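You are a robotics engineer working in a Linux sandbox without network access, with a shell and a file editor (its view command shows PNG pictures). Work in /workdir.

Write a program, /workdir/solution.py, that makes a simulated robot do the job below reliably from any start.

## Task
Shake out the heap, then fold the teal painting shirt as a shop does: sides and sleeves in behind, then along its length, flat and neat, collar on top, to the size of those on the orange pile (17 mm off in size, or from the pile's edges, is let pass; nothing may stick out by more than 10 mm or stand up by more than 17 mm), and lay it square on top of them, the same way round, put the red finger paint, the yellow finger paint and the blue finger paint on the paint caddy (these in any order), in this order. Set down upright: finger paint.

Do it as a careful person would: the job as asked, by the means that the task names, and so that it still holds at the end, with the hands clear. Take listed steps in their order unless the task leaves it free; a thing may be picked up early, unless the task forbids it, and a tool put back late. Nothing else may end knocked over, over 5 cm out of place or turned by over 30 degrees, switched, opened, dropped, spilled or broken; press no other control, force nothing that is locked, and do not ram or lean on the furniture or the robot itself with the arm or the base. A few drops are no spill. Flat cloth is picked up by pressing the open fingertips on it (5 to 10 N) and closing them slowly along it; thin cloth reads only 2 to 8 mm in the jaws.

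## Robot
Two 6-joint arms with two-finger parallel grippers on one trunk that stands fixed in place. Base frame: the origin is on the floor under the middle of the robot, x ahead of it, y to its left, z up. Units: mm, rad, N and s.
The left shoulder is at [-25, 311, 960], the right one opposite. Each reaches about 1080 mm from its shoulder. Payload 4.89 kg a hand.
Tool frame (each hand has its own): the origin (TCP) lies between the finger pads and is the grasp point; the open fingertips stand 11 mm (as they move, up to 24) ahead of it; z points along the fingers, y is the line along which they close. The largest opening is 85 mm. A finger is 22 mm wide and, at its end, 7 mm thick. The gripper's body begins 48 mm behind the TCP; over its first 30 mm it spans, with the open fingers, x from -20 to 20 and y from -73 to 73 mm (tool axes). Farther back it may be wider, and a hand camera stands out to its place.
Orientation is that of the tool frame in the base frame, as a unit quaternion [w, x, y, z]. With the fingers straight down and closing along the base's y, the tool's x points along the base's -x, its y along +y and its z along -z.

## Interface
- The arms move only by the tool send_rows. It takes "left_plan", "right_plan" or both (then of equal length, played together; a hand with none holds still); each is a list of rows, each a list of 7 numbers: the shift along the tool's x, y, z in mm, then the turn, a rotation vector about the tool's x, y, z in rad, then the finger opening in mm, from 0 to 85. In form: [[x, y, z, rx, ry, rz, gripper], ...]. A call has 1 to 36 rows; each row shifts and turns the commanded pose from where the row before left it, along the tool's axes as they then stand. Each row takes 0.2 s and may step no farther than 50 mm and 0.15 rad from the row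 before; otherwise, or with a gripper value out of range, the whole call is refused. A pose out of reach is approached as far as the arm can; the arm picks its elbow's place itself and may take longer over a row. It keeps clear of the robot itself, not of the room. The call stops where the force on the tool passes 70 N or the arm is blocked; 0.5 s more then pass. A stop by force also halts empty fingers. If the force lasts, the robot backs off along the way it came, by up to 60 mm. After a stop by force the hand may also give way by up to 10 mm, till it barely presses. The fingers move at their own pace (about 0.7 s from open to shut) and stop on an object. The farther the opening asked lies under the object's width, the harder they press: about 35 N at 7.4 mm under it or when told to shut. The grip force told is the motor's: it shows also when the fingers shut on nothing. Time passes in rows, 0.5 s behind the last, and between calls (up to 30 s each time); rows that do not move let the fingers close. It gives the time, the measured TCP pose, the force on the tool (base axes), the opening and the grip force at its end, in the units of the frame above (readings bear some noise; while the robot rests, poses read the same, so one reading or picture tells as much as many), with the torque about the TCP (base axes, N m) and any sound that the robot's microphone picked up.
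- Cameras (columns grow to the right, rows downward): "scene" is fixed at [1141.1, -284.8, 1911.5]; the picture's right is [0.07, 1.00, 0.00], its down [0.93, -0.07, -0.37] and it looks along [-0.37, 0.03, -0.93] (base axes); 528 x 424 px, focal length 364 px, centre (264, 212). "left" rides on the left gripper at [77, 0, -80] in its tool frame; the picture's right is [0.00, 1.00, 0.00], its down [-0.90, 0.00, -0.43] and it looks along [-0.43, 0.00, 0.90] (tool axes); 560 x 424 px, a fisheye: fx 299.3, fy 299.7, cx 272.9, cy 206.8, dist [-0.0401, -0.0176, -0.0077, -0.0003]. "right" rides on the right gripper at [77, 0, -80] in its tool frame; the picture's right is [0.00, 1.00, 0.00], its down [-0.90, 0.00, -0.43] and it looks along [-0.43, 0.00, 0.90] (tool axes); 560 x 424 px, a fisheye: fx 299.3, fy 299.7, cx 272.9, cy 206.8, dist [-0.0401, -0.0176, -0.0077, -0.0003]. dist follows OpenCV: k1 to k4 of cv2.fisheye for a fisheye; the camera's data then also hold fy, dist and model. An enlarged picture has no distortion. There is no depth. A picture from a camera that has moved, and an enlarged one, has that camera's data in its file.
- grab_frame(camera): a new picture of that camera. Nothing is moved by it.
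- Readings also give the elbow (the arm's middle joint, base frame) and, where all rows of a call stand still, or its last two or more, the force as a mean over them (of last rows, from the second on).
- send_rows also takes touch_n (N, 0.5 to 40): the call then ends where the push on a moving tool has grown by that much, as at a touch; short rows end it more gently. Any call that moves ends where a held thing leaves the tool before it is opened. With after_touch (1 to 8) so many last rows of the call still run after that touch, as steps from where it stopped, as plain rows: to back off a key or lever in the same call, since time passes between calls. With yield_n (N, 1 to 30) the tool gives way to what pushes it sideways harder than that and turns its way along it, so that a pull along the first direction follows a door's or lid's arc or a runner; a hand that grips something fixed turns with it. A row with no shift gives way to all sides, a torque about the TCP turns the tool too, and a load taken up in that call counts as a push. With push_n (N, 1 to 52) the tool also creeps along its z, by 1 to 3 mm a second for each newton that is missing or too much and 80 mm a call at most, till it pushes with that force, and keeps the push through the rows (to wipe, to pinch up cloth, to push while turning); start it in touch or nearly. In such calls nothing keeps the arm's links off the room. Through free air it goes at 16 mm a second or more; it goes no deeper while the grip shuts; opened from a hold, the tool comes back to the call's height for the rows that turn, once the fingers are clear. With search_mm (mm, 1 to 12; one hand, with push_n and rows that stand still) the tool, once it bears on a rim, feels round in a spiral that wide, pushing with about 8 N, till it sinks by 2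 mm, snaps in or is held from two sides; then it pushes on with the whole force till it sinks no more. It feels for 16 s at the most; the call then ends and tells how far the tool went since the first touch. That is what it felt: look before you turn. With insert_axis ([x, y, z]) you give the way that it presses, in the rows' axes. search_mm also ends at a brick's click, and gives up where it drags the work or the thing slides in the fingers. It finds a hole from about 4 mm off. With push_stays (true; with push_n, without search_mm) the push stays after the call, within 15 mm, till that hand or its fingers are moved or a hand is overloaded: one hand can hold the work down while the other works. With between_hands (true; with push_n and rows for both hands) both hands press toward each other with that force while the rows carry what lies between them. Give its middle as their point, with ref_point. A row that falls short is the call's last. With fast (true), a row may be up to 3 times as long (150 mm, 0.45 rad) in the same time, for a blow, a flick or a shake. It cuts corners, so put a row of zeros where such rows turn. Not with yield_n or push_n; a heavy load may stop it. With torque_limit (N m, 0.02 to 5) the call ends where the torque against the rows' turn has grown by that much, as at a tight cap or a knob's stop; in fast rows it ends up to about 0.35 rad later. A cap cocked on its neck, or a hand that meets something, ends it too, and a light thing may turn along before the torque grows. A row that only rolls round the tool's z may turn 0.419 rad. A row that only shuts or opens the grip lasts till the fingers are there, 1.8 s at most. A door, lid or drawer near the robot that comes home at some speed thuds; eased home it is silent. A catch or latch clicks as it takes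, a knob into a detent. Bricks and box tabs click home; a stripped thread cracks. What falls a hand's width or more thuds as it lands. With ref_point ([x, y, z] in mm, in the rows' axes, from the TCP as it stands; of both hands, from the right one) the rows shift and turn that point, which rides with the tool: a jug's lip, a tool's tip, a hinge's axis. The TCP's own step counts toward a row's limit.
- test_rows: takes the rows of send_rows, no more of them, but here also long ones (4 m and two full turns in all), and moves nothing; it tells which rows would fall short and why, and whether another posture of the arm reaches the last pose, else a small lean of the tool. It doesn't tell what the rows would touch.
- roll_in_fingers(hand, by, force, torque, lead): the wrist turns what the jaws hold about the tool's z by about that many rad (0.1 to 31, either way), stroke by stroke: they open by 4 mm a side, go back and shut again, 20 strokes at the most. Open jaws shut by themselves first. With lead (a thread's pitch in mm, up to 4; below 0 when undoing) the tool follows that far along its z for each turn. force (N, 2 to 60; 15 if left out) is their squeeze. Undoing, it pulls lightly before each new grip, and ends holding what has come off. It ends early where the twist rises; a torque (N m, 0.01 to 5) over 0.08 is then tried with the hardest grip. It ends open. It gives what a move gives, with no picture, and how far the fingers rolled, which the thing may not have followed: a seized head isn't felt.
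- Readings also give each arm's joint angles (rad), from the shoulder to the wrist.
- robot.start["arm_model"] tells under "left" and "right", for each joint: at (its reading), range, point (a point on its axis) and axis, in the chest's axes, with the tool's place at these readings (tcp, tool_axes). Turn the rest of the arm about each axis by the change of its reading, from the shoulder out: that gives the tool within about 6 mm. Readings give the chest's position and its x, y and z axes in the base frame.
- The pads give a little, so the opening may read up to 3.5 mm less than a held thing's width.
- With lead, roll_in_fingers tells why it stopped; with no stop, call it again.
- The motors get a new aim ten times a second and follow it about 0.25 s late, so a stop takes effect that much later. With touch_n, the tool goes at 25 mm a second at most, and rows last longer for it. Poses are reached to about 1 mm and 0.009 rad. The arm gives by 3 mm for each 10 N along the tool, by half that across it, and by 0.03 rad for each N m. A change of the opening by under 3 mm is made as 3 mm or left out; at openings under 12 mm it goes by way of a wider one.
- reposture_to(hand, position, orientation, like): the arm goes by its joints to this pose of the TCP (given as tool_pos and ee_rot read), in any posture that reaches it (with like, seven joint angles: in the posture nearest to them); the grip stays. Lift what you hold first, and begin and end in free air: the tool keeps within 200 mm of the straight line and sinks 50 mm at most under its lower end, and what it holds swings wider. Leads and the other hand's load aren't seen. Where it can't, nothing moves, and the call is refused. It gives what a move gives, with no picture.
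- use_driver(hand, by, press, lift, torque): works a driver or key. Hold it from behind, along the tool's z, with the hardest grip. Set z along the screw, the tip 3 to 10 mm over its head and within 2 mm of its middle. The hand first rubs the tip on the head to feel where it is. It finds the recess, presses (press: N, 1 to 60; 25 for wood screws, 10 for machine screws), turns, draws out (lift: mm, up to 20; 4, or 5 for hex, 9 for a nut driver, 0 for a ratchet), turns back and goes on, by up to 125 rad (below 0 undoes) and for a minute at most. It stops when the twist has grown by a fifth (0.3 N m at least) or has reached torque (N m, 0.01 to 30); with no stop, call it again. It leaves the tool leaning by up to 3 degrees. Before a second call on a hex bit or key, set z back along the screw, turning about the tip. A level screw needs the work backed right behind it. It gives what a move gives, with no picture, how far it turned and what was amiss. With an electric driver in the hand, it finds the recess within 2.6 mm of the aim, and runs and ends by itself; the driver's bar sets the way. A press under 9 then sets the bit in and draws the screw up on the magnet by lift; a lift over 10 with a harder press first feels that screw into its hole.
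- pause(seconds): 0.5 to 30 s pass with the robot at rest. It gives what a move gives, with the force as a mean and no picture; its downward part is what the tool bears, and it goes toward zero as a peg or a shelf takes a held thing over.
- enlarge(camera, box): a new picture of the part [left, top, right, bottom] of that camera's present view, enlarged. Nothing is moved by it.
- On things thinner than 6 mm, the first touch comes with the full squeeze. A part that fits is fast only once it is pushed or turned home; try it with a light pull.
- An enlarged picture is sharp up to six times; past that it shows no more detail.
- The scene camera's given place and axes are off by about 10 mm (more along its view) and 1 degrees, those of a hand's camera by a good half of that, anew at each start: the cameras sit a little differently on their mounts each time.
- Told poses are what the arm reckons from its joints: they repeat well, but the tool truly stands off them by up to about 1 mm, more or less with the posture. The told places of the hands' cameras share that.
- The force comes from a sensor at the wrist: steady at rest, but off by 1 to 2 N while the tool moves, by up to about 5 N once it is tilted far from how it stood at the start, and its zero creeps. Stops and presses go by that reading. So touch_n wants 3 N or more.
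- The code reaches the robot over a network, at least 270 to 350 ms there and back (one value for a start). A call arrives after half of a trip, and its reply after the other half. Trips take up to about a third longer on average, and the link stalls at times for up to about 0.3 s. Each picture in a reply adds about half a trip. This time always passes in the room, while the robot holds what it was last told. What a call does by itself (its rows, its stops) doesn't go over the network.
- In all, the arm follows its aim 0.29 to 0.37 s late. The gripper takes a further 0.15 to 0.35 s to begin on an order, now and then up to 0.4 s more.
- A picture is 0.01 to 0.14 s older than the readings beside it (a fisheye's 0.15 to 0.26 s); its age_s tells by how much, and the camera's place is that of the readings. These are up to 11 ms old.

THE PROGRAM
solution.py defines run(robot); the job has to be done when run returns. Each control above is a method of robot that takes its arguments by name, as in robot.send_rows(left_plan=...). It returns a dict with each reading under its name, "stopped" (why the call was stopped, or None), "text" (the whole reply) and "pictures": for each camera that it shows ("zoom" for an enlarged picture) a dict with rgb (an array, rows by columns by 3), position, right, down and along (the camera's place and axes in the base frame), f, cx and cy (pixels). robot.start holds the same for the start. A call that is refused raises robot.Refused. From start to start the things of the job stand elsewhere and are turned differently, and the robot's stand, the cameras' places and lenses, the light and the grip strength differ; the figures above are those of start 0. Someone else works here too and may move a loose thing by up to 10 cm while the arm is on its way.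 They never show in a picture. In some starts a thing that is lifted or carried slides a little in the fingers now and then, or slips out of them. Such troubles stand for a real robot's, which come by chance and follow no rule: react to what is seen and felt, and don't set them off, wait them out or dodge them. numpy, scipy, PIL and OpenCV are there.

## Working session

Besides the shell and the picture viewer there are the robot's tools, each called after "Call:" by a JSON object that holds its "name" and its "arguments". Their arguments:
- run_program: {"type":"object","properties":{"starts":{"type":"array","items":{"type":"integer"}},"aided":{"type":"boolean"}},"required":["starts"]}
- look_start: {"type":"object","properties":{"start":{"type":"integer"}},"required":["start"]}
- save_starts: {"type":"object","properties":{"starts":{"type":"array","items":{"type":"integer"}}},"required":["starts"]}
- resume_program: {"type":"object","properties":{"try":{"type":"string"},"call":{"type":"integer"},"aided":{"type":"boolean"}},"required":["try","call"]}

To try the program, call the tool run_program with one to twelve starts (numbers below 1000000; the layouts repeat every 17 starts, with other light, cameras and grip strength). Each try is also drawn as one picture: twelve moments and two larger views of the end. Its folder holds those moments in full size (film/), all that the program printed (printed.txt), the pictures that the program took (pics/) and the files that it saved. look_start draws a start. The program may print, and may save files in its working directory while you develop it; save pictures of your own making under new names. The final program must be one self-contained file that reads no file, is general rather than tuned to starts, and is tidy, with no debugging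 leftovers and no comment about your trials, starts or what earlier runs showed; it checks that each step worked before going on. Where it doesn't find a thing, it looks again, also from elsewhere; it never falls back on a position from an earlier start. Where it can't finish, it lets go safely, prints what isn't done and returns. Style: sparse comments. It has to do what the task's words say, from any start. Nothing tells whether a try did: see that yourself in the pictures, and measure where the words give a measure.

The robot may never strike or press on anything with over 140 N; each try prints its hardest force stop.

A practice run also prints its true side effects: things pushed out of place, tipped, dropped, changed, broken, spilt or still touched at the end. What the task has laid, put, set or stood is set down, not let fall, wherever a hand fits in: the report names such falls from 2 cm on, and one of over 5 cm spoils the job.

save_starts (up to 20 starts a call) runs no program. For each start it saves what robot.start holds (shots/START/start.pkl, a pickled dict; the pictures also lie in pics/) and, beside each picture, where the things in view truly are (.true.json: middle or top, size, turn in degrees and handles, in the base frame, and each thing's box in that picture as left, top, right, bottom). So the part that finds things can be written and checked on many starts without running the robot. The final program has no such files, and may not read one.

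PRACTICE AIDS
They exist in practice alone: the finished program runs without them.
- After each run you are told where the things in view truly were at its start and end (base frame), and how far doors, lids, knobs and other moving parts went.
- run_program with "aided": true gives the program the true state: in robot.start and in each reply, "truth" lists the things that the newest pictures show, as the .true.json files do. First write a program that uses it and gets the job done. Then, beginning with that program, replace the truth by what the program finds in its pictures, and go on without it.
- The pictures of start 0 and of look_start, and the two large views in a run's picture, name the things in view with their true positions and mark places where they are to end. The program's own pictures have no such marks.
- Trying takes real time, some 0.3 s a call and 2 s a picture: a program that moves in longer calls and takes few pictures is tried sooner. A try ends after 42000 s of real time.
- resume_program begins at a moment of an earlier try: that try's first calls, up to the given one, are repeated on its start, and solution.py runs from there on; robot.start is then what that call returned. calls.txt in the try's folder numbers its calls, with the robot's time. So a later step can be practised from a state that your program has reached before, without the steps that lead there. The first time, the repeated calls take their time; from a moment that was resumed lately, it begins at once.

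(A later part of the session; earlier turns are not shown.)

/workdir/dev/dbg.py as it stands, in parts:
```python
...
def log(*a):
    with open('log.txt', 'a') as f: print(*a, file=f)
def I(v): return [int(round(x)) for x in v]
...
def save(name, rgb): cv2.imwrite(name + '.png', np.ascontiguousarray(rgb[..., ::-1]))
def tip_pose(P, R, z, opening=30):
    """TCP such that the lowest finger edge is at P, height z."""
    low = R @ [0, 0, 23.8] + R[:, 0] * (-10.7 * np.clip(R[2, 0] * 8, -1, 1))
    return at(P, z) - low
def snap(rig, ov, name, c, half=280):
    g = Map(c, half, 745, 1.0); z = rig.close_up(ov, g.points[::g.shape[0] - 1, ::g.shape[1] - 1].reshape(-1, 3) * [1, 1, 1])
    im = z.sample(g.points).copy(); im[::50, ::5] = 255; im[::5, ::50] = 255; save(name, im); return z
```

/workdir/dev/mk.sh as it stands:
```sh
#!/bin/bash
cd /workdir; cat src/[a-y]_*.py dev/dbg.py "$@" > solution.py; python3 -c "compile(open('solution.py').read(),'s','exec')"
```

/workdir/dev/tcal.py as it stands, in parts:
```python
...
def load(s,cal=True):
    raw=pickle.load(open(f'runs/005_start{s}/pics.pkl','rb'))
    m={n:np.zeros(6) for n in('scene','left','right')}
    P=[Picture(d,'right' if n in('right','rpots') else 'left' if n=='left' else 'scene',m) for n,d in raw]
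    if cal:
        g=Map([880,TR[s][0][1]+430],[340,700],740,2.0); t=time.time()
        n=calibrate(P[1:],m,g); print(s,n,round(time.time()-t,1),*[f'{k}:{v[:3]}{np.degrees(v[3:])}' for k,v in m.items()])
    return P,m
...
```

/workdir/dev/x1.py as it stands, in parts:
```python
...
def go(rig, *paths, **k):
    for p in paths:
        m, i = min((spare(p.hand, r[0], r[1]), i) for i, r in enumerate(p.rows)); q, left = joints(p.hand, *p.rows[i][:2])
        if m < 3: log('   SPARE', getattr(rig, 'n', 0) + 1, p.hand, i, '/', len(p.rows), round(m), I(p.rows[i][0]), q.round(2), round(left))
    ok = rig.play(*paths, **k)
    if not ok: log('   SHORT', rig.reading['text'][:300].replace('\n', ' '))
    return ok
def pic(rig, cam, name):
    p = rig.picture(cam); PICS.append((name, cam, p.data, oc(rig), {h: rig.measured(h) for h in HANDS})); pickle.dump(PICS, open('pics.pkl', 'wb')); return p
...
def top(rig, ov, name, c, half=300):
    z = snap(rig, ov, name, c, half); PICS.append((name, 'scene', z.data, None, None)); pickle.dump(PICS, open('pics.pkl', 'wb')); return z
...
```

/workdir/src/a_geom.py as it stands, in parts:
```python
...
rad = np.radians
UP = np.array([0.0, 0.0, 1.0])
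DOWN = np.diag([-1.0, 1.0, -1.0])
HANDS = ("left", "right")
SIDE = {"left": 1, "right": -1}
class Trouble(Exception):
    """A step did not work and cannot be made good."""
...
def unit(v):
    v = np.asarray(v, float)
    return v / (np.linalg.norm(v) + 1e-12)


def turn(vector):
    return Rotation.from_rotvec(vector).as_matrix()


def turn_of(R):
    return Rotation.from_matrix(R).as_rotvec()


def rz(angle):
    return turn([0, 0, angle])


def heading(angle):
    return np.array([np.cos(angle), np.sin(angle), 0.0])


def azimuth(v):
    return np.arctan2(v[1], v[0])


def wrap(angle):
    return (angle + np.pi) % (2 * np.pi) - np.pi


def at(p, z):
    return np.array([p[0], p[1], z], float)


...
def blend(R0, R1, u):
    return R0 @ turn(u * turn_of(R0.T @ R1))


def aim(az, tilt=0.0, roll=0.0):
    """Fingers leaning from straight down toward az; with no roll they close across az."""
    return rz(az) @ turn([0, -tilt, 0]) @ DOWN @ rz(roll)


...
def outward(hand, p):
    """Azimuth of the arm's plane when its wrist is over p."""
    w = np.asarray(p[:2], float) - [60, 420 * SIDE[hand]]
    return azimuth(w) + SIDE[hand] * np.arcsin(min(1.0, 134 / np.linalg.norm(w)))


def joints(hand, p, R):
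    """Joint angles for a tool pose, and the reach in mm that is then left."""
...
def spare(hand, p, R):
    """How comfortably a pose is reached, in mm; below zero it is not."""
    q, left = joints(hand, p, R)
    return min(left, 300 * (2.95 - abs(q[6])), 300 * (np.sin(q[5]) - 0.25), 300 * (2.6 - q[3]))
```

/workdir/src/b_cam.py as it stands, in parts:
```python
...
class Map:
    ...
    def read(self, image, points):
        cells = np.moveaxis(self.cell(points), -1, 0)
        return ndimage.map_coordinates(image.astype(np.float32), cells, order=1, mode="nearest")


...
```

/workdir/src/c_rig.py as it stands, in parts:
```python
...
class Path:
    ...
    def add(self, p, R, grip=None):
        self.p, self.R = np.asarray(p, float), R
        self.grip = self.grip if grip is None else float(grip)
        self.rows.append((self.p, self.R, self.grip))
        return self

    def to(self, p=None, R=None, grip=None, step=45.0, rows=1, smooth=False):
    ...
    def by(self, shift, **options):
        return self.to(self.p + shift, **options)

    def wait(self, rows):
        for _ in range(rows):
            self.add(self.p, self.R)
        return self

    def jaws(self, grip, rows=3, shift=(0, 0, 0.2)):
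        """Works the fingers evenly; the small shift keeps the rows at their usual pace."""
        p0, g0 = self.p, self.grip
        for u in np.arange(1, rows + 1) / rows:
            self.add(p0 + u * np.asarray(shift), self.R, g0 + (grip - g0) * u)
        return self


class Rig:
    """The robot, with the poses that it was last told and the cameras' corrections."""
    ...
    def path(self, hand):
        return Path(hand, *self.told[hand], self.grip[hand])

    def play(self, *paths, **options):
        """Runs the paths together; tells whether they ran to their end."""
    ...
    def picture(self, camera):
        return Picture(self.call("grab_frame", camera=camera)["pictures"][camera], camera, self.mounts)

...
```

View /workdir/start0/pics/000_scene.png

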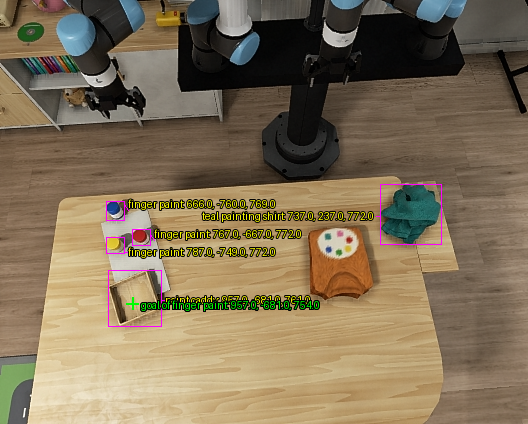

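```bash
cd /workdir
cat dev/dry.py dev/hook.py dev/pk.py; cat > dev/arms.py <<'EOF'
def links(hand, p, R):
    """Capsules (end, end, radius) of an arm."""
    q = joints(hand, p, R)[0]; M = np.array([1.0, SIDE[hand], 1.0])
    d, n = heading(-q[0]), heading(-q[0] - np.pi / 2)
    base = np.array([60.0, 420, 960])
    elbow = base + 425 * (np.sin(q[1]) * d + np.cos(q[1]) * UP)
    wrist = elbow + 392 * (np.sin(q[1] + q[3]) * d + np.cos(q[1] + q[3]) * UP)
    pts = [M * v for v in (base + 138 * n, elbow + 138 * n, elbow + 11 * n, wrist + 11 * n, wrist + 134 * n)] + [p - 242 * R[:, 2], p - 100 * R[:, 2], p]
    return list(zip(pts, pts[1:])) + [(p + R @ [77, 0, -80], p + R @ [40, 0, -120])]
def seg(a, b):
    u = np.linspace(0, 1, 15)[:, None]
    return np.linalg.norm((a[0] + u * (a[1] - a[0]))[:, None] - (b[0] + u * (b[1] - b[0]))[None], axis=-1).min()
NAMES = ['upper', 'elbow', 'fore', 'w1', 'w2', 'hand', 'fing', 'cam']
def gaps(L, R, n=3):
    a, b = links('left', *L), links('right', *R)
    return sorted((round(seg(x, y)), NAMES[i], NAMES[j]) for i, x in enumerate(a) for j, y in enumerate(b))[:n]
EOF
cat > /tmp/t.py <<'EOF'
import pickle
exec(open('src/a_geom.py').read()); exec(open('dev/arms.py').read())
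for name, cam, data, oc, m in pickle.load(open('runs/010_start0/pics.pkl','rb')):
    if m: print(name, m['left'][0], m['right'][0], gaps(m['left'], m['right'], 5))
print([np.round(s[1]) for s in links('right', np.array([483.7,-646,1041.7]), DOWN)])
EOF
python3 /tmp/t.py
```

```text
"""Dry run of solution.py against a fake robot that only follows the rows."""
import sys, pickle, json, os, numpy as np
from scipy.spatial.transform import Rotation as Ro
src = open('/workdir/solution.py').read(); s = int(sys.argv[1])
class Fake:
    class Refused(Exception): pass
    def __init__(f):
        f.start = pickle.load(open(f'/workdir/shots/{s}/start.pkl', 'rb')); f.st = dict(f.start); f.t = 0
        f.st['truth'] = json.load(open(f'/workdir/shots/{s}/pics/000_scene.true.json'))['things']; f.start['truth'] = f.st['truth']; f.st['stopped'] = None
    def send_rows(f, fast=False, **k):
        for h in ('left', 'right'):
            if h + '_plan' not in k: continue
            w, x, y, z = f.st[h + '_ee_rot']; R = Ro.from_quat([x, y, z, w]); p = np.array(f.st[h + '_tool_pos']); rows = k[h + '_plan']; assert len(rows) <= 36
            for i, r in enumerate(rows):
                if np.linalg.norm(r[:3]) > 50 * (3 if fast else 1) or np.linalg.norm(r[3:6]) > .15 * (3 if fast else 1) and (np.linalg.norm(r[3:5]) > 1e-6 or abs(r[5]) > .419): print('TOO LONG', h, i, np.round(r, 2), 't', f.t)
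                p = p + R.apply(r[:3]); R = R * Ro.from_rotvec(r[3:6])
            x, y, z, w = R.as_quat(); f.st[h + '_ee_rot'] = [w, x, y, z]; f.st[h + '_tool_pos'] = list(p); f.st[h + '_opening'] = max(2.5, rows[-1][6])
        f.t += .2 * len(rows) + 1.2; f.st['time'] = round(f.t, 1); HOOK(f); return dict(f.st)
    def grab_frame(f, camera): return dict(f.st, pictures=f.start['pictures'])
    def enlarge(f, camera, box): return dict(f.st, pictures={'zoom': f.start['pictures'][camera]})
    def pause(f, seconds): return dict(f.st)
def HOOK(f): pass
if os.path.exists('/workdir/dev/hook.py'): exec(open('/workdir/dev/hook.py').read())
os.makedirs('/tmp/dry', exist_ok=True); os.chdir('/tmp/dry'); open('log.txt', 'w').close()
g = {}; exec(src, g); F = Fake(); HOOK(F); g['run'](F)
print(''.join(l[:150] + ('' if len(l) <= 150 else '\n') for l in open('log.txt') if len(sys.argv) > 2 or 'SPARE' in l or 'SHORT' in l or 'layout' in l), open('log.txt').readlines()[-1][:40])
def HOOK(f):
    T = [t for t in f.st['truth'] if 'teal' in t['name']][0]
    if f.t == 0:
        T['own_corners'] = [[635,-525,742],[633,-205,751],[917,-163,749],[899,-582,745]]; T['neck'] = [812,-353,746]
        for h, p, q in (('left', [600,49,998], [0.277,0.277,0.897,-0.101]), ('right', [600,-600,999], [0,0,1,0])): f.start[h + '_tool_pos'] = f.st[h + '_tool_pos'] = p; f.start[h + '_ee_rot'] = f.st[h + '_ee_rot'] = q
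    if f.t > 20: T['own_corners'] = [[890,-20,782],[580,-20,742],[600,-400,742],[900,-400,742]]; T['neck'] = [735,-420,742]
import pickle,sys,cv2,numpy as np
out,cols,scale=sys.argv[1],int(sys.argv[2]),float(sys.argv[3]); names=sys.argv[4].split(','); ims=[]
for r in sys.argv[5:]:
    for e in pickle.load(open(f'/workdir/runs/{r}/pics.pkl','rb')):
        if e[0] in names or names==['all']:
            im=np.zeros((424,560,3),np.uint8); a=e[2]['rgb']; im[:a.shape[0],:a.shape[1]]=a
            im=cv2.resize(im,None,fx=scale,fy=scale,interpolation=cv2.INTER_AREA); cv2.putText(im,r[-7:]+' '+e[0],(3,12),0,.42,(255,255,0),1); ims.append(im)
while len(ims)%cols: ims.append(np.zeros_like(ims[0]))
cv2.imwrite(out,np.vstack([np.hstack(ims[i:i+cols]) for i in range(0,len(ims),cols)])[...,::-1])
hem [ 579.3 -408.2 1229.8] [ 890.9 -433.8 1235.4] [(134, 'w1', 'elbow'), (134, 'w1', 'upper'), (134, 'w2', 'elbow'), (134, 'w2', 'upper'), (141, 'cam', 'elbow')]
lineA [ 560.5 -469.4  792.5] [ 742.9 -332.9  795.7] [(155, 'hand', 'fore'), (155, 'w2', 'fore'), (164, 'hand', 'w1'), (166, 'w2', 'w1'), (172, 'hand', 'w2')]
pack [ 571.  -397.4  826.9] [ 691.6 -221.3  839.8] [(114, 'fore', 'cam'), (114, 'hand', 'w1'), (114, 'w1', 'cam'), (114, 'w2', 'w1'), (123, 'hand', 'w2')]
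[array([ 144., -309., 1385.]), array([  55., -400., 1385.]), array([ 326., -664., 1284.]), array([ 412., -576., 1284.]), array([ 484., -646., 1284.]), array([ 484., -646., 1142.]), array([ 484., -646., 1042.]), array([ 444., -646., 1162.])]
```

```bash
cd /workdir && python3 - <<'EOF'
s=open('dev/x1.py').read()
s=s.replace("""    ok = rig.play(*paths, **k)
    if not ok: log('   SHORT', rig.reading['text'][:300].replace('\\n', ' '))
""","""    n = max(len(p.rows) for p in paths); P = {h: [rig.told[h]] * n for h in HANDS}
    for p in paths: P[p.hand] = [r[:2] for r in p.wait(n - len(p.rows)).rows]
    g, i = min((gaps(a, b, 1)[0], i) for i, (a, b) in enumerate(zip(P['left'], P['right'])))
    if g[0] < 175: log('   SPARE gap', getattr(rig, 'n', 0) + 1, g, i, '/', n)
    ok = rig.play(*paths, **k)
    if not ok and 'touch_n' not in k:
        t = rig.reading['text']; log('   SHORT', t[t.find('chest axes') + 60:][:500].replace('\\n', ' ')); raise Trouble('short')
""")
open('dev/x1.py','w').write(s)
EOF
cat > dev/x4.py <<'EOF'

def tool_at(H, R): return np.asarray(H, float) - 20 * R[:, 2]
def both(rig): return rig.path('left'), rig.path('right')
def leaned(hand, H, R0, margin=30):
    axis = np.cross(heading(outward(hand, H)), UP); best = None
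    for t in np.arange(0, 86):
        R = turn(axis * rad(t)) @ R0; left = joints(hand, tool_at(H, R), R)[1]
        if left > margin - t * 0.3: return R
        if best is None or left > best[0]: best = left, R
    return best[1]
def key(m, az, span, rows=0, pitch=0.0, dz=0.0, splay=0.0): return np.array([*m, az, span, pitch, dz, splay, rows], float)
def held(k, hand, flip):
    """az: the way that is forward for the pair."""
    az, span, pitch, dz, splay = k[3:8]; e = heading(az + np.pi / 2) * SIDE[hand]
    H = k[:3] + e * span / 2 + UP * dz * (hand == 'left')
    R = rz(az) @ turn([0, -pitch, 0]) @ turn([-splay * SIDE[hand], 0, 0]) @ aim(flip * np.pi / 2)
    R = leaned(hand, H, R); return tool_at(H, R), R
def carry(paths, keys, flips=(-1, -1)):
    first = [turn_of(p.R @ held(keys[0], p.hand, f)[1].T) for p, f in zip(paths, flips)]; i = 0
    for a, b in zip(keys, keys[1:]):
        for u in np.arange(1, b[-1] + 1) / b[-1]:
            k = a + (b - a) * u; i += 1
            for p, f, w in zip(paths, flips, first):
                q, R = held(k, p.hand, f); S = turn(w * max(0, 1 - i / 8)) @ R
                p.add(q + 20 * (R[:, 2] - S[:, 2]), S)
    return paths
def now_key(rig, az):
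    A, B = (p + 20 * R[:, 2] for p, R in (rig.told[h] for h in HANDS))
    return key(at((A + B) / 2, B[2]), az + wrap(azimuth(B - A) + np.pi / 2 - az), np.linalg.norm((A - B)[:2]), dz=A[2] - B[2])
def pinch_turn(hand, P, z, yaw):
    best = None
    for d in (0, -10, 10, -20, 20, -30, 30, -40, 40):
        for t in range(-50, 51, 5):
            R = aim(yaw + rad(d), rad(t)); c = abs(d) + .6 * abs(t)
            if (best is None or c < best[0]) and min(spare(hand, tip_pose(P, R, z + h), R) for h in (0, 60)) > 8: best = c, R, d, t
    log('  pinch', hand, I(P), best[2:]); return best[1]
def pinch2(rig, A, RA, B, RB, op=28, z=739):
    l, r = both(rig)
    for p, P, R in ((l, A, RA), (r, B, RB)): p.to(tip_pose(P, R, 805), R, op)
    n = max(len(l.rows), len(r.rows))
    for p, P, R in ((l, A, RA), (r, B, RB)): p.wait(n - len(p.rows)).to(tip_pose(P, R, z + 13), rows=3).to(tip_pose(P, R, z), rows=3).wait(1)
    go(rig, l, r); go(rig, rig.path('left').to(grip=0), rig.path('right').to(grip=0))
def away(l, r, pr):
    l.to([500, pr + 260, 1000], aim(rad(-50))); r.to([560, pr - 580, 1000], aim(rad(-30))); return l, r
def lay2(rig, ov, C, edge, pr):
    q = oc(rig); v = unit(at(q[1] - q[0], 0)); u = np.cross(v, UP)
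    A, B = q[1] - 6 * v + 6 * u, q[0] + 6 * v + 6 * u
    pinch2(rig, A, aim(rad(-90)), B, aim(rad(-90)))
    k0 = now_key(rig, 0); span = k0[4]; m = k0[:3]; yc = pr - 175
    k = lambda x, h, n, **o: key([edge + x, yc, 740 + h], 0, span, n, **o)
    K = [k0, key(m + [20, 0, 60], k0[3], span, 2), k(90, 290, 6), k(40, 480, 5), k(-50, 480, 3), k(-50, 300, 5), k(-50, 300, 1), k(180, 300, 8)]
    go(rig, *carry(both(rig), K)); pic(rig, 'scene', 'drag')
    K = [K[-1], k(225, 250, 3), k(110, 175, 5), k(285, 25, 7), k(305, 6, 2)]
    l, r = carry(both(rig), K)
    for p in (l, r): p.jaws(24, 1).wait(2).by([0, 0, 70])
    go(rig, *away(l, r, pr)); top(rig, ov, 's1', C)
def sides(rig, ov, C, edge, pr):
    q = oc(rig); v = unit(at(q[0] - q[1], 0)); u = np.cross(UP, v)
    A = q[4] + 92 * v + 12 * u; B = q[0] - 62 * v - 4 * u; az = azimuth(u)
    RA, RB = pinch_turn('left', A, 739, az), pinch_turn('right', B, 739, az)
    pinch2(rig, A, RA, B, RB)
    k0 = now_key(rig, np.pi / 2); m = k0[:3]; span = 360; xa = edge + 12; w = 184; ym = pr - 45 - 193
    k = lambda x, h, n, **o: key([xa + x, ym, 740 + h], 0, span, n, **o)
    K = [k0, key(m + [0, 10, 50], k0[3] - .1, k0[4], 2), key([xa + 110, ym + 60, 940], .6, 310, 8), k(30, 370, 8)]
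    go(rig, *carry(both(rig), K)); pic(rig, 'scene', 'lineA')
    l, r = both(rig); go(rig, r.by([0, -50, 0], step=5), touch_n=4)
    k0 = now_key(rig, 0); span = k0[4] - 1; ym = pr - 45 - span / 2; log('span', span)
    K = [k0, k(30, 370, 2), k(30, 370, 2)]
    go(rig, *carry(both(rig), K)); pic(rig, 'scene', 'lineA2')
    K = [K[-1], k(36, 335, 2), k(w + 10, w, 8), k(w + 10, w - 6, 1)]
    go(rig, *carry(both(rig), K)); pic(rig, 'scene', 'fwd')
    K = [K[-1], k(90, 115, 5, pitch=.3), k(25, 45, 4, pitch=.7), k(-4, 14, 3, pitch=.95)]
    l, r = carry(both(rig), K)
    for p in (l, r): p.jaws(14, 1).wait(2).by([-35, 0, 15], rows=2).by([0, 0, 60])
    go(rig, *away(l, r, pr)); top(rig, ov, 's2', C)
    return xa, ym + span / 2 + 37
def length(rig, ov, C, xa, ytop, pile, hd):
    A, B = np.array([xa + 10, ytop - 222]), np.array([xa + 174, ytop - 222])
    pinch2(rig, A, pinch_turn('left', A, 740, 0), B, pinch_turn('right', B, 740, 0), 26, 740.5)
    k0 = now_key(rig, np.pi / 2); m = k0[:3]; span = k0[4] + 2; u = heading(hd)
    k = lambda x, h, n, **o: key(at(pile, 782 + h) + x * u, hd, span, n, splay=.15, **o)
    K = [k0, key(m + [0, 10, 50], k0[3] - .05, span, 2), key(m + [20, 100, 200], .8, span, 7, splay=.15), key(m + [40, 200, 300], .2, span, 6, splay=.15), k(100, 255, 8, pitch=.3), k(120, 245, 2, pitch=.3), k(120, 245, 2, pitch=.3)]
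    go(rig, *carry(both(rig), K)); pic(rig, 'scene', 'pack')
    K = [K[-1], k(115, 222, 1, pitch=.3), k(-10, 110, 7, pitch=.6), k(-85, 40, 4, pitch=.9), k(-112, 16, 3, pitch=1.0)]
    l, r = carry(both(rig), K)
    for p in (l, r): p.jaws(18, 1).wait(2).by([-35, 0, 15], rows=2).by([0, 0, 60])
    go(rig, *away(l, r, pile[1] + 100)); top(rig, ov, 's3', pile, 200)
EOF
cat > dev/e9.py <<'EOF'

def run(robot):
    rig = Rig(robot); ov = rig.picture('scene'); edge, pr = 570, -120; C = [edge + 200, pr - 170]
    lay2(rig, ov, C, edge, pr)
    xa, ytop = sides(rig, ov, C, edge, pr)
    length(rig, ov, C, xa, ytop, np.array([890., -13]), rad(6))
EOF
cat > dev/hook.py <<'EOF'
def HOOK(f):
    T = [t for t in f.st['truth'] if 'teal' in t['name']][0]
    if f.t == 0:
        T['own_corners'] = [[635,-525,742],[633,-205,751],[917,-163,749],[899,-582,745]]; T['neck'] = [812,-353,746]
        for h, p, q in (('left', [600,49,998], [0.277,0.277,0.897,-0.101]), ('right', [600,-600,999], [0,0,1,0])): f.start[h + '_tool_pos'] = f.st[h + '_tool_pos'] = p; f.start[h + '_ee_rot'] = f.st[h + '_ee_rot'] = q
    if f.t > 20: T['own_corners'] = [[880,-450,742],[880,-140,742],[700,-80,742],[700,-500,742]]; T['neck'] = [615,-295,742]
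EOF
dev/mk.sh dev/arms.py dev/x1.py dev/x4.py dev/e9.py && python3 dev/dry.py 0 v
```

```text
1 grab r0 t=0.0  T[635,-525,742][633,-205,751][917,-163,749][899,-582,745][812,-353,746] 0.21 848
2 send r0 t=5.0 |l[639,-211,763]F[0,0,0]o28.0|r[641,-519,763]F[0,0,0]o28.0
3 send r0 t=6.4 |l[639,-211,763]F[0,0,0]o2.5|r[641,-519,763]F[0,0,0]o2.5
4 send r0 t=13.6 |l[746,-139,1059]F[0,0,0]o2.5|r[750,-449,1060]F[0,0,0]o2.5
5 grab r0 t=13.6 
6 send r0 t=21.4 |l[500,140,1000]F[0,0,0]o24.0|r[560,-700,1000]F[0,0,0]o24.0
7 enla r0 t=21.4 
  pinch left [627, -387, 742] (0, 40)
  pinch right [876, -388, 742] (0, 0)
   SPARE gap 8 (158, 'hand', 'upper') 10 / 20
8 send r0 t=26.6 |l[620,-387,764]F[0,0,0]o28.0|r[876,-388,763]F[0,0,0]o28.0
9 send r0 t=28.0 |l[620,-387,764]F[0,0,0]o2.5|r[876,-388,763]F[0,0,0]o2.5
   SPARE gap 10 (171, 'hand', 'fore') 2 / 18
10 send r0 t=33.6 |l[610,-177,1130]F[0,0,0]o2.5|r[612,-538,1130]F[0,0,0]o2.5
11 grab r0 t=33.6 
12 send r0 t=36.8 |r[612,-588,1130]F[0,0,0]o2.5
span 409.0
13 send r0 t=38.8 |l[611,-164,1130]F[0,0,0]o2.5|r[612,-574,1130]F[0,0,0]o2.5
14 grab r0 t=38.8 
15 send r0 t=42.2 |l[772,-163,938]F[0,0,0]o2.5|r[776,-574,938]F[0,0,0]o2.5
16 grab r0 t=42.2 
   SPARE 17 right 18 / 29 -11 [527, -574, 841] [-0.96  0.61  0.    2.64  3.92  0.84  0.87] 611
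17 send r0 t=49.2 |l[500,140,1000]F[0,0,0]o14.0|r[560,-700,1000]F[0,0,0]o14.0
18 enla r0 t=49.2 
  pinch left [592, -350] (0, 15)
  pinch right [756, -350] (0, 0)
   SPARE gap 19 (100, 'fing', 'cam') 11 / 19
19 send r0 t=54.2 |l[596,-350,766]F[0,0,0]o26.0|r[756,-350,764]F[0,0,0]o26.0
   SPARE gap 20 (100, 'fing', 'cam') 0 / 1
20 send r0 t=55.6 |l[596,-350,766]F[0,0,0]o2.5|r[756,-350,764]F[0,0,0]o2.5
   SPARE gap 21 (96, 'fing', 'cam') 3 / 27
21 send r0 t=62.2 |l[990,81,1043]F[0,0,0]o2.5|r[1006,-83,1043]F[0,0,0]o2.5
22 grab r0 t=62.2 
   SPARE gap 23 (111, 'fing', 'cam') 3 / 32
23 send r0 t=69.8 |l[500,347,1000]F[0,0,0]o18.0|r[560,-493,1000]F[0,0,0]o18.0
24 enla r0 t=69.8 
 24 enla r0 t=69.8 
```

```bash
cd /workdir && sed -i 's/300 \* (2.6 - q\[3\])/300 * (2.78 - q[3])/' src/a_geom.py && python3 - <<'EOF'
s=open('dev/x4.py').read()
s=s.replace("pinch_turn('right', B, 740, 0), 26","pinch_turn('right', B, 740, np.pi - .3), 26")
s=s.replace("go(rig, *carry(both(rig), K)); pic(rig, 'scene', 'pack')","go(rig, *carry(both(rig), K, (-1, 1))); pic(rig, 'scene', 'pack')")
s=s.replace("""k(-112, 16, 3, pitch=1.0)]
    l, r = carry(both(rig), K)""","""k(-112, 16, 3, pitch=1.0)]
    l, r = carry(both(rig), K, (-1, 1))""")
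s=s.replace("r.to([560, pr - 580, 1000], aim(rad(-30)))","r.to([560, pr - 580, 1000], aim(rad(30)))")
open('dev/x4.py','w').write(s)
EOF
dev/mk.sh dev/arms.py dev/x1.py dev/x4.py dev/e9.py && python3 dev/dry.py 0
```

```text
   SPARE gap 9 (158, 'hand', 'upper') 10 / 20
   SPARE gap 11 (171, 'hand', 'fore') 2 / 18
   SPARE gap 20 (51, 'hand', 'w1') 13 / 24
   SPARE gap 21 (59, 'hand', 'w1') 0 / 1
   SPARE gap 22 (62, 'hand', 'w1') 0 / 27
   SPARE gap 24 (172, 'fing', 'fing') 2 / 34
 25 enla r0 t=74.4 
```

```bash
cd /workdir && sed -i 's/300 \* (2.95 - abs/300 * (3.02 - abs/' src/a_geom.py && sed -i 's/np.pi - .3), 26/np.pi - .36), 26/' dev/x4.py && dev/mk.sh dev/arms.py dev/x1.py dev/x4.py dev/e9.py && python3 dev/dry.py 0 && grep pinch /tmp/dry/log.txt
```

```text
   SPARE gap 9 (158, 'hand', 'upper') 10 / 20
   SPARE gap 11 (171, 'hand', 'fore') 2 / 18
   SPARE gap 20 (106, 'hand', 'w1') 13 / 24
   SPARE gap 21 (119, 'hand', 'w1') 0 / 1
   SPARE gap 22 (102, 'hand', 'w1') 3 / 27
   SPARE gap 24 (163, 'fing', 'fing') 2 / 34
 25 enla r0 t=74.4 

  pinch left [627, -387, 742] (0, 40)
  pinch right [876, -388, 742] (0, 0)
  pinch left [592, -350] (0, 15)
  pinch right [756, -350] (0, 0)
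```

```bash
cd /workdir && python3 - <<'EOF'
s=open('dev/x4.py').read()
s=s.replace("def pinch_turn(hand, P, z, yaw):","def pinch_turn(hand, P, z, yaw, least=-50):").replace("range(-50, 51, 5)","range(least, 51, 5)")
s=s.replace("pinch_turn('left', A, 740, 0)","pinch_turn('left', A, 740, 0, 35)")
s=s.replace("k0 = now_key(rig, np.pi / 2); m = k0[:3]; span = k0[4] + 2;","k0 = now_key(rig, np.pi / 2); k0[7] = .3; m = k0[:3]; span = k0[4] + 2;")
s=s.replace("k0[3] - .05, span, 2), key(m + [20, 100, 200], .8, span, 7, splay=.15)","k0[3] - .05, span, 2, splay=.3), key(m + [20, 100, 200], .8, span, 7, splay=.25)")
open('dev/x4.py','w').write(s)
EOF
dev/mk.sh dev/arms.py dev/x1.py dev/x4.py dev/e9.py && python3 dev/dry.py 0
```

```text
   SPARE gap 9 (158, 'hand', 'upper') 10 / 20
   SPARE gap 11 (171, 'hand', 'fore') 2 / 18
   SPARE gap 20 (151, 'fing', 'fing') 13 / 24
   SPARE gap 21 (169, 'fing', 'fing') 0 / 1
   SPARE gap 22 (165, 'fing', 'fing') 14 / 27
   SPARE gap 24 (165, 'fing', 'fing') 2 / 34
 25 enla r0 t=74.4 
```

Call:
{"name": "resume_program", "arguments": {"try": "004_start0", "call": 24, "aided": true}}

```text
start 0: the program crashed; ended at 87 s after 9 calls; force stops 0; side effects: none; picture: runs/011_start0/film.png
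truly, at the start (base frame, mm): teal painting shirt middle [737.0, 237.0, 772.0], its own corners (two of the hem, then the upper outer ends) [[652.0, 223.0, 742.0], [729.0, 241.0, 741.0], [783.0, 137.0, 741.0], [681.0, 311.0, 741.0]], the middle of its top edge [826.0, 207.0, 742.0], 21% lying open; finger paint middle [767.0, -667.0, 772.0], turned -73.0 degrees; paint caddy middle [957.0, -681.0, 761.0], turned 20.0 degrees; finger paint middle [787.0, -749.0, 772.0], turned -73.0 degrees; finger paint middle [666.0, -760.0, 769.0], turned -111.0 degrees
truly, at the end (base frame, mm): teal painting shirt middle [707.0, -303.0, 742.0], its own corners (two of the hem, then the upper outer ends) [[885.0, -454.0, 757.0], [881.0, -148.0, 756.0], [599.0, -96.0, 753.0], [631.0, -543.0, 741.0]], the middle of its top edge [580.0, -306.0, 680.0], 79% lying open; finger paint middle [767.0, -667.0, 772.0], turned -73.0 degrees; paint caddy middle [957.0, -681.0, 761.0], turned 20.0 degrees; finger paint middle [787.0, -749.0, 772.0], turned -73.0 degrees; finger paint middle [666.0, -760.0, 769.0], turned -111.0 degrees; paint board middle [817.0, -695.0, 743.0], turned -73.0 degrees; folded painting shirt middle [908.0, -30.0, 750.0], turned -88.0 degrees; folded painting shirt middle [890.0, -13.0, 771.0], turned -84.0 degrees
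Traceback (most recent call last):
  File "solution.py", line 557, in run
    xa, ytop = sides(rig, ov, C, edge, pr)
               ~~~~~^^^^^^^^^^^^^^^^^^^^^^
  File "solution.py", line 526, in sides
    pinch2(rig, A, RA, B, RB)
    ~~~~~~^^^^^^^^^^^^^^^^^^^
  File "solution.py", line 507, in pinch2
    go(rig, l, r); go(rig, rig.path('left').to(grip=0), rig.path('right').to(grip=0))
    ~~^^^^^^^^^^^
  File "solution.py", line 448, in go
    t = rig.reading['text']; log('   SHORT', t[t.find('chest axes') + 60:][:500].replace('\n', ' ')); raise Trouble('short')
                                                                                                      ^^^^^^^^^^^^^^^^^^^^^^
<run_path>.Trouble: short
```

```bash
cd /workdir; cat runs/011_start0/log.txt; python3 dev/pk.py /tmp/a.png 1 1 drag 011_start0; python3 dev/mont.py /tmp/m.png 2 1 /tmp/a.png runs/011_start0/s1.png; cat dev/mont.py
```

```text
1 grab r1 t=None  T[635,-525,742][633,-205,751][917,-163,749][899,-582,745][812,-353,746] 0.7 774
2 send r11 t=60.9 |l[639,-212,765]F[0,0,4]o28.5|r[641,-519,765]F[-1,1,5]o28.5 T[635,-526,744][635,-203,749][917,-163,749][899,-582,745][812,-353,746] 0.7 774
3 send r19 t=62.6 |l[640,-212,766]F[1,0,5]o1.9|r[642,-519,766]F[1,0,6]o2.7 T[642,-526,747][639,-208,749][905,-160,749][897,-583,743][803,-352,746] 0.69 773
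4 send r62 t=70.5 |l[744,-138,1060]F[0,0,0]o1.5|r[750,-449,1062]F[0,0,0]o2.7 T[750,-456,1043][748,-136,1043][594,-96,752][633,-542,741][583,-307,679] 0.47 1050
5 grab r3 t=None 
6 send r64 t=80.7 |l[499,141,1000]F[0,0,0]o23.6|r[581,-682,990]F[0,0,0]o23.9 T[885,-454,757][881,-148,756][599,-96,753][631,-543,741][580,-306,680] 0.79 770
7 send r2 t=82.7 |l[499,141,1000]F[0,0,0]o23.6|r[561,-699,1000]F[1,0,0]o23.9
8 enla r1 t=None 
  pinch left [593, -398, 680] (0, 35)
  pinch right [880, -392, 757] (0, 0)
   SPARE gap 9 (138, 'hand', 'upper') 10 / 20
9 send r3 t=86.5 |l[574,-314,856]F[0,0,1]o27.7|r[872,-401,833]F[0,0,0]o28.1
   SHORT 001, 1.0]]
import sys, glob
from PIL import Image, ImageDraw
out=sys.argv[1]; cols=int(sys.argv[2]); sc=float(sys.argv[3]); fs=sys.argv[4:]
ims=[Image.open(f).convert('RGB') for f in fs]
w=int(max(i.width for i in ims)*sc); h=int(max(i.height for i in ims)*sc)
M=Image.new('RGB',(w*cols,h*((len(ims)+cols-1)//cols)))
for k,(i,f) in enumerate(zip(ims,fs)):
    i=i.resize((int(i.width*sc),int(i.height*sc)),Image.LANCZOS); d=ImageDraw.Draw(i); t='/'.join(f.split('/')[-3::2])[:-4] if f.count('/')>=2 else f; d.rectangle([0,0,6*len(t)+4,11],fill=0); d.text((2,0),t,fill=(255,255,0))
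    M.paste(i,((k%cols)*w,(k//cols)*h))
M.save(out)
```

View /tmp/m.png

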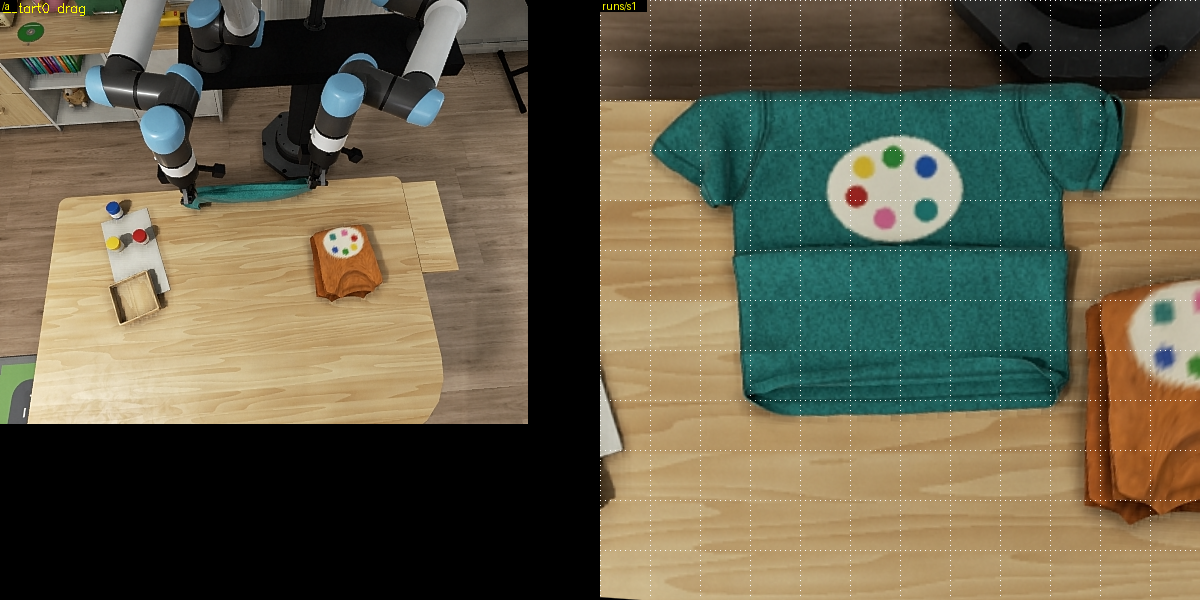

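```bash
cd /workdir && cat > /tmp/t.py <<'EOF'
exec(open('src/a_geom.py').read()); exec(open('dev/arms.py').read())
import re
s=open('dev/dbg.py').read(); exec(s[s.index('def tip_pose'):s.index('def snap')])
RA=aim(rad(-1),rad(35)); RB=aim(rad(-1))
for u in (.7,.8,.9,1):
    pl=np.array([499,141,1000.])*(1-u)+u*tip_pose([593,-398],RA,805); pr=np.array([561,-699,1000.])*(1-u)+u*tip_pose([880,-392],RB,805)
    print(u,pl.round(),pr.round(),gaps((pl,blend(aim(rad(-50)),RA,u)),(pr,blend(aim(rad(30)),RB,u)),4))
RAD=dict(zip(NAMES,[62,62,48,48,48,48,30,25]))
def clear(L,R): return min(g-RAD[a]-RAD[b] for g,a,b in gaps(L,R,64))
for A,B in (([620,-387],[870,-387]),([625,-430],[870,-430]),([710,-372],[955,-372]),([710,-140],[955,-140]),([620,-200],[870,-200]),([645,-350],[890,-400])):
    res=[]
    for dl in (0,-15,-30):
      for tl in (10,25,35,45,55):
        Rl=aim(rad(dl),rad(tl)); pl=tip_pose(A,Rl,739)
        if spare('left',pl,Rl)<8: continue
        for dr in (0,-20,20):
          for tr in (-15,0,15,30):
            Rr=aim(rad(dr),rad(tr)); pr=tip_pose(B,Rr,739)
            if spare('right',pr,Rr)<8: continue
            res.append((clear((pl,Rl),(pr,Rr)),dl,tl,dr,tr))
    res.sort(reverse=True); print(A,B,res[:4],[r for r in res if r[1]==0 and r[3]==0][:2])
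EOF
python3 /tmp/t.py
```

```text
0.7 [ 561. -236.  881.] [ 784. -484.  880.] [(238, 'hand', 'upper'), (238, 'w2', 'upper'), (250, 'w1', 'upper'), (262, 'hand', 'elbow')]
0.8 [ 570. -290.  865.] [ 816. -453.  863.] [(200, 'hand', 'upper'), (200, 'w2', 'upper'), (209, 'w1', 'upper'), (222, 'hand', 'elbow')]
0.9 [ 579. -344.  848.] [ 848. -423.  846.] [(175, 'w2', 'upper'), (178, 'w1', 'upper'), (179, 'hand', 'upper'), (198, 'hand', 'elbow')]
1 [ 588. -398.  831.] [ 880. -392.  829.] [(164, 'w1', 'upper'), (164, 'w2', 'upper'), (169, 'hand', 'fore'), (169, 'w2', 'fore')]
[620, -387] [870, -387] [(140, -30, 55, 20, 0), (140, -30, 55, 0, 0), (140, -30, 55, -20, 0), (136, 0, 55, 20, 15)] [(135, 0, 55, 0, 0), (128, 0, 55, 0, 15)]
[625, -430] [870, -430] [(138, -30, 55, 20, 0), (138, -30, 55, 0, 0), (138, -30, 55, -20, 0), (133, -15, 55, 20, 0)] []
[710, -372] [955, -372] [(131, -15, 55, 20, 15), (130, -15, 55, -20, 15), (130, -30, 55, 20, 15), (128, -30, 55, -20, 15)] []
[710, -140] [955, -140] [(131, -15, 55, 20, 15), (130, -30, 55, 20, 15), (128, -30, 55, -20, 15), (126, -30, 45, 20, 15)] [(109, 0, 55, 0, 15), (92, 0, 45, 0, 15)]
[620, -200] [870, -200] [(154, -30, 55, 20, 0), (152, -30, 55, -20, 0), (149, -30, 45, 20, 0), (148, -30, 45, -20, 0)] [(128, 0, 55, 0, 15), (126, 0, 55, 0, 0)]
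[645, -350] [890, -400] [(148, -30, 55, 20, 0), (148, -30, 55, 0, 0), (148, -30, 55, -20, 0), (147, -30, 55, 20, 15)] [(130, 0, 55, 0, 15), (126, 0, 45, 0, 15)]
```

```bash
cd /workdir && cat > dev/e10.py <<'EOF'

def rows_for(start, poses):
    p, R = start; out = []
    for q, S in poses:
        out.append([float(v) for v in (*(R.T @ (q - p)), *turn_of(R.T @ S), 10)]); p, R = q, S
    return out
def run(robot):
    rig = Rig(robot); rng = np.random.default_rng(0); out = []; t0 = time.time()
    L0 = (np.array([560., 150, 900]), aim(rad(-20), rad(30)))
    go(rig, rig.path('left').to(*L0))
    while len(out) < 160 and time.time() - t0 < 240:
        y = rng.uniform(-430, -120); x = rng.uniform(590, 720); z = rng.choice([765, 765, 830, 950])
        Rr = (np.array([x + rng.uniform(150, 330), y + rng.uniform(-60, 30), z]), aim(rng.choice([0, 0, 1.5, -1.5]) + rng.uniform(-.3, .3)))
        Rr = (Rr[0], turn([0, -rad(rng.uniform(-5, 35)), 0]) @ Rr[1])
        Lr = (np.array([x, y - 60, z]), aim(rad(rng.uniform(-60, 0)), rad(rng.uniform(10, 55))))
        if spare('right', *Rr) < 10 or spare('left', *Lr) < 5: continue
        L1 = (Lr[0] + [0, 330, 0], Lr[1]); n = 22
        lp = [L0, L1] + [(L1[0] + (Lr[0] - L1[0]) * (i + 1) / n, Lr[1]) for i in range(n)]
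        if gaps(Lr, Rr, 1)[0][0] > 175: continue
        try: o = robot.test_rows(left_plan=rows_for(rig.told['left'], lp), right_plan=rows_for(rig.told['right'], [Rr] * len(lp)))
        except robot.Refused as e: log('refused', e); continue
        out.append((lp, Rr, o['text'])); log(round(time.time() - t0), o['text'][:700].replace('\n', ' '))
    pickle.dump(out, open('probe.pkl', 'wb'))
EOF
dev/mk.sh dev/arms.py dev/x1.py dev/e10.py
```

```text
(no output)
```

Call:
{"name": "run_program", "arguments": {"starts": [0], "aided": true}}

```text
start 0: the program ran to its end; ended at 56 s after 161 calls; force stops 0; side effects: none; picture: runs/012_start0/film.png
truly, at the start (base frame, mm): teal painting shirt middle [737.0, 237.0, 772.0], its own corners (two of the hem, then the upper outer ends) [[652.0, 223.0, 742.0], [729.0, 241.0, 741.0], [783.0, 137.0, 741.0], [681.0, 311.0, 741.0]], the middle of its top edge [826.0, 207.0, 742.0], 21% lying open; finger paint middle [767.0, -667.0, 772.0], turned -73.0 degrees; paint caddy middle [957.0, -681.0, 761.0], turned 20.0 degrees; finger paint middle [787.0, -749.0, 772.0], turned -73.0 degrees; finger paint middle [666.0, -760.0, 769.0], turned -111.0 degrees
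truly, at the end (base frame, mm): teal painting shirt middle [737.0, 237.0, 772.0], its own corners (two of the hem, then the upper outer ends) [[652.0, 223.0, 742.0], [729.0, 241.0, 741.0], [783.0, 137.0, 741.0], [681.0, 311.0, 741.0]], the middle of its top edge [826.0, 207.0, 742.0], 21% lying open; finger paint middle [767.0, -667.0, 772.0], turned -73.0 degrees; paint caddy middle [957.0, -681.0, 761.0], turned 20.0 degrees; finger paint middle [787.0, -749.0, 772.0], turned -73.0 degrees; finger paint middle [666.0, -760.0, 769.0], turned -111.0 degrees; folded painting shirt middle [891.0, -37.0, 771.0], turned -90.0 degrees; folded painting shirt middle [902.0, -45.0, 750.0], turned -92.0 degrees
```

```bash
cd /workdir; grep -v '^[0-9]* test' runs/012_start0/log.txt | sed -n '2,6p' | cut -c1-600; grep -v '^[0-9]* test' runs/012_start0/log.txt | cut -d' ' -f2- | sed 's/[0-9.]\+/N/g' | cut -c1-160 | sort | uniq -c | sort -rn | head -8
```

```text
2 left hand would fall short: row 19, 20, 21, 22, 23, 24 (row 19: the arm would meet the other arm; short by 8.0 mm and 0.0 rad; another posture of the arm reaches the last pose)
2 every row is in reach
2 every row is in reach
3 every row is in reach
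3 left hand would fall short: row 19, 20, 21, 22, 23, 24 (row 19: the arm would meet the other arm; short by 4.0 mm and 0.0 rad; another posture of the arm reaches the last pose)
    114 every row is in reach
      9 left hand would fall short: row N, N, N, N, N, N (row N: the arm would meet the other arm; short by N mm and N rad; another posture of the arm reaches the last 
      9 left hand would fall short: row N, N, N, N (row N: the arm would meet the other arm; short by N mm and N rad; another posture of the arm reaches the last pose)
      8 left hand would fall short: row N, N, N, N, N, N, N (row N: the arm would meet the other arm; short by N mm and N rad; another posture of the arm reaches the la
      5 left hand would fall short: row N, N, N, N, N (row N: the arm would meet the other arm; short by N mm and N rad; another posture of the arm reaches the last pos
      4 left hand would fall short: row N, N (row N: the arm would meet the other arm; short by N mm and N rad; another posture of the arm reaches the last pose)
      3 left hand would fall short: row N, N, N (row N: the arm would meet the other arm; short by N mm and N rad; another posture of the arm reaches the last pose)
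      2 left hand would fall short: row N, N, N, N, N, N, N, N, N, N (row N: the arm would meet the other arm; short by N mm and N rad; another posture of the arm reach
```

```bash
cd /workdir && cat > /tmp/t.py <<'EOF'
exec(open('src/a_geom.py').read()); exec(open('dev/arms.py').read())
import re,pickle
D=pickle.load(open('runs/012_start0/probe.pkl','rb'))
print(set(re.sub(r'[0-9.]+','N',t[t.find('(')+1:])[:70] for _,_,t in D))
ok=[];bad=[]
for lp,Rr,t in D:
    m=re.search(r'row (\d+): the arm would meet the other arm; short by ([\d.]+)',t)
    if m and t.startswith('left'):
        i=int(m.group(1))-1; p=lp[i][0]+[0,float(m.group(2)),0]; bad.append(((p,lp[i][1]),Rr))
    elif t.startswith('every'): ok.append((lp[-1],Rr))
for L,R in bad[:46:2]: print(gaps(L,R,3))
mins={}
for L,R in ok:
    for g,a,b in gaps(L,R,64): mins[a,b]=min(mins.get((a,b),999),g)
print(sorted((v,k) for k,v in mins.items())[:24])
EOF
python3 /tmp/t.py
```

```text
{'row N: the arm would meet the other arm; short by N mm and N rad; anot', 'every row is in reach'}
[(81, 'fing', 'cam'), (102, 'hand', 'w1'), (102, 'hand', 'w2')]
[(119, 'fing', 'w1'), (119, 'fing', 'w2'), (119, 'hand', 'w1')]
[(92, 'hand', 'w1'), (92, 'hand', 'w2'), (104, 'fing', 'w1')]
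[(96, 'fing', 'cam'), (98, 'hand', 'w1'), (98, 'hand', 'w2')]
[(93, 'hand', 'w1'), (93, 'hand', 'w2'), (95, 'fing', 'cam')]
[(88, 'hand', 'w1'), (88, 'hand', 'w2'), (104, 'fing', 'cam')]
[(99, 'hand', 'w1'), (99, 'hand', 'w2'), (108, 'w2', 'w1')]
[(73, 'fing', 'cam'), (103, 'hand', 'w1'), (103, 'hand', 'w2')]
[(118, 'hand', 'w1'), (118, 'hand', 'w2'), (122, 'fing', 'w1')]
[(110, 'hand', 'w1'), (110, 'hand', 'w2'), (121, 'fing', 'w1')]
[(108, 'hand', 'w1'), (108, 'hand', 'w2'), (110, 'fing', 'w1')]
[(143, 'hand', 'elbow'), (143, 'hand', 'upper'), (143, 'w2', 'elbow')]
[(85, 'hand', 'w1'), (85, 'hand', 'w2'), (100, 'fing', 'w1')]
[(89, 'hand', 'w1'), (89, 'hand', 'w2'), (96, 'fing', 'w1')]
[(149, 'hand', 'upper'), (149, 'w2', 'upper'), (155, 'hand', 'elbow')]
[(105, 'hand', 'w1'), (105, 'hand', 'w2'), (124, 'fing', 'w1')]
[(81, 'hand', 'w1'), (81, 'hand', 'w2'), (104, 'w2', 'w1')]
[(119, 'fing', 'w1'), (119, 'fing', 'w2'), (119, 'hand', 'w1')]
[(86, 'hand', 'w1'), (86, 'hand', 'w2'), (102, 'w2', 'w1')]
[(112, 'fing', 'cam'), (119, 'fing', 'w1'), (119, 'fing', 'w2')]
[(99, 'hand', 'w1'), (99, 'hand', 'w2'), (121, 'fing', 'w1')]
[(95, 'fing', 'cam'), (96, 'hand', 'w1'), (96, 'hand', 'w2')]
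[(133, 'hand', 'elbow'), (133, 'hand', 'upper'), (133, 'w2', 'elbow')]
[(90, ('hand', 'fore')), (90, ('w2', 'fore')), (94, ('fing', 'cam')), (101, ('hand', 'w1')), (101, ('hand', 'w2')), (109, ('w2', 'w1')), (109, ('w2', 'w2')), (115, ('fing', 'w1')), (115, ('fing', 'w2')), (119, ('w1', 'elbow')), (119, ('w1', 'upper')), (119, ('w2', 'elbow')), (119, ('w2', 'upper')), (127, ('hand', 'cam')), (136, ('fing', 'fore')), (137, ('hand', 'elbow')), (137, ('hand', 'upper')), (145, ('fing', 'fing')), (148, ('fing', 'hand')), (149, ('cam', 'w1')), (149, ('cam', 'w2')), (154, ('fore', 'w1')), (154, ('fore', 'w2')), (154, ('w1', 'w1'))]
```

```bash
cd /workdir
python3 - <<'EOF'
s=open('dev/x4.py').read()
s=s.replace("A, B = q[1] - 6 * v + 6 * u, q[0] + 6 * v + 6 * u","A, B = q[1] - 6 * v + 14 * u, q[0] + 6 * v + 14 * u")
s=s.replace("pinch2(rig, A, aim(rad(-90)), B, aim(rad(-90)))\n    k0 = now_key(rig, 0); span = k0[4];","pinch2(rig, A, aim(rad(-90)), B, aim(rad(-90)), 30, 738.5)\n    k0 = now_key(rig, 0); span = k0[4] + 6;")
s=s.replace("k(40, 480, 5), k(-50, 480, 3), k(-50, 300, 5), k(-50, 300, 1), k(180, 300, 8)]","k(40, 470, 5), k(-35, 450, 3), k(-35, 400, 2), k(-35, 400, 2), k(55, 395, 5), k(150, 305, 5)]")
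s=s.replace("k(225, 250, 3), k(110, 175, 5), k(285, 25, 7), k(305, 6, 2)]","k(215, 240, 3), k(130, 165, 5), k(285, 25, 7), k(310, 6, 2)]")
s=s.replace("pinch_turn('left', A, 739, az), pinch_turn","pinch_turn('left', A, 739, az, 45), pinch_turn")
s=s.replace("B = q[0] - 62 * v - 4 * u; az = azimuth(u)","B = q[0] - 62 * v - 8 * u; az = azimuth(u)")
s=s.replace("k0 = now_key(rig, np.pi / 2); m = k0[:3]; span = 360;","k0 = now_key(rig, np.pi / 2); m = k0[:3]; span = 350;")
s=s.replace("pinch_turn('left', A, 740, 0, 35)","pinch_turn('left', A, 740, 0, 40)")
open('dev/x4.py','w').write(s)
EOF
dev/mk.sh dev/arms.py dev/x1.py dev/x4.py dev/e9.py && python3 dev/dry.py 0
```

```text
   SPARE gap 9 (161, 'hand', 'upper') 10 / 20
   SPARE gap 20 (153, 'fing', 'fing') 13 / 24
   SPARE gap 21 (171, 'fing', 'fing') 0 / 1
   SPARE gap 22 (166, 'fing', 'fing') 14 / 27
   SPARE gap 24 (166, 'fing', 'fing') 2 / 34
 25 enla r0 t=74.4 
```

```bash
cd /workdir && python3 - <<'EOF'
s=open('dev/x4.py').read()
s=s.replace("""    for p, P, R in ((l, A, RA), (r, B, RB)): p.to(tip_pose(P, R, 805), R, op)
""","""    if A[1] < B[1] + 100: l.to(tip_pose(A, RA, 805) + [0, 200, 0], RA, op)
    for p, P, R in ((l, A, RA), (r, B, RB)): p.to(tip_pose(P, R, 790), R, op)
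""").replace("z + 13), rows=3)","z + 13), rows=2)")
open('dev/x4.py','w').write(s)
EOF
dev/mk.sh dev/arms.py dev/x1.py dev/x4.py dev/e9.py && python3 dev/dry.py 0
```

```text
   SPARE gap 20 (153, 'fing', 'fing') 13 / 23
   SPARE gap 21 (171, 'fing', 'fing') 0 / 1
   SPARE gap 22 (166, 'fing', 'fing') 14 / 27
   SPARE gap 24 (166, 'fing', 'fing') 2 / 34
 25 enla r0 t=74.0 
```

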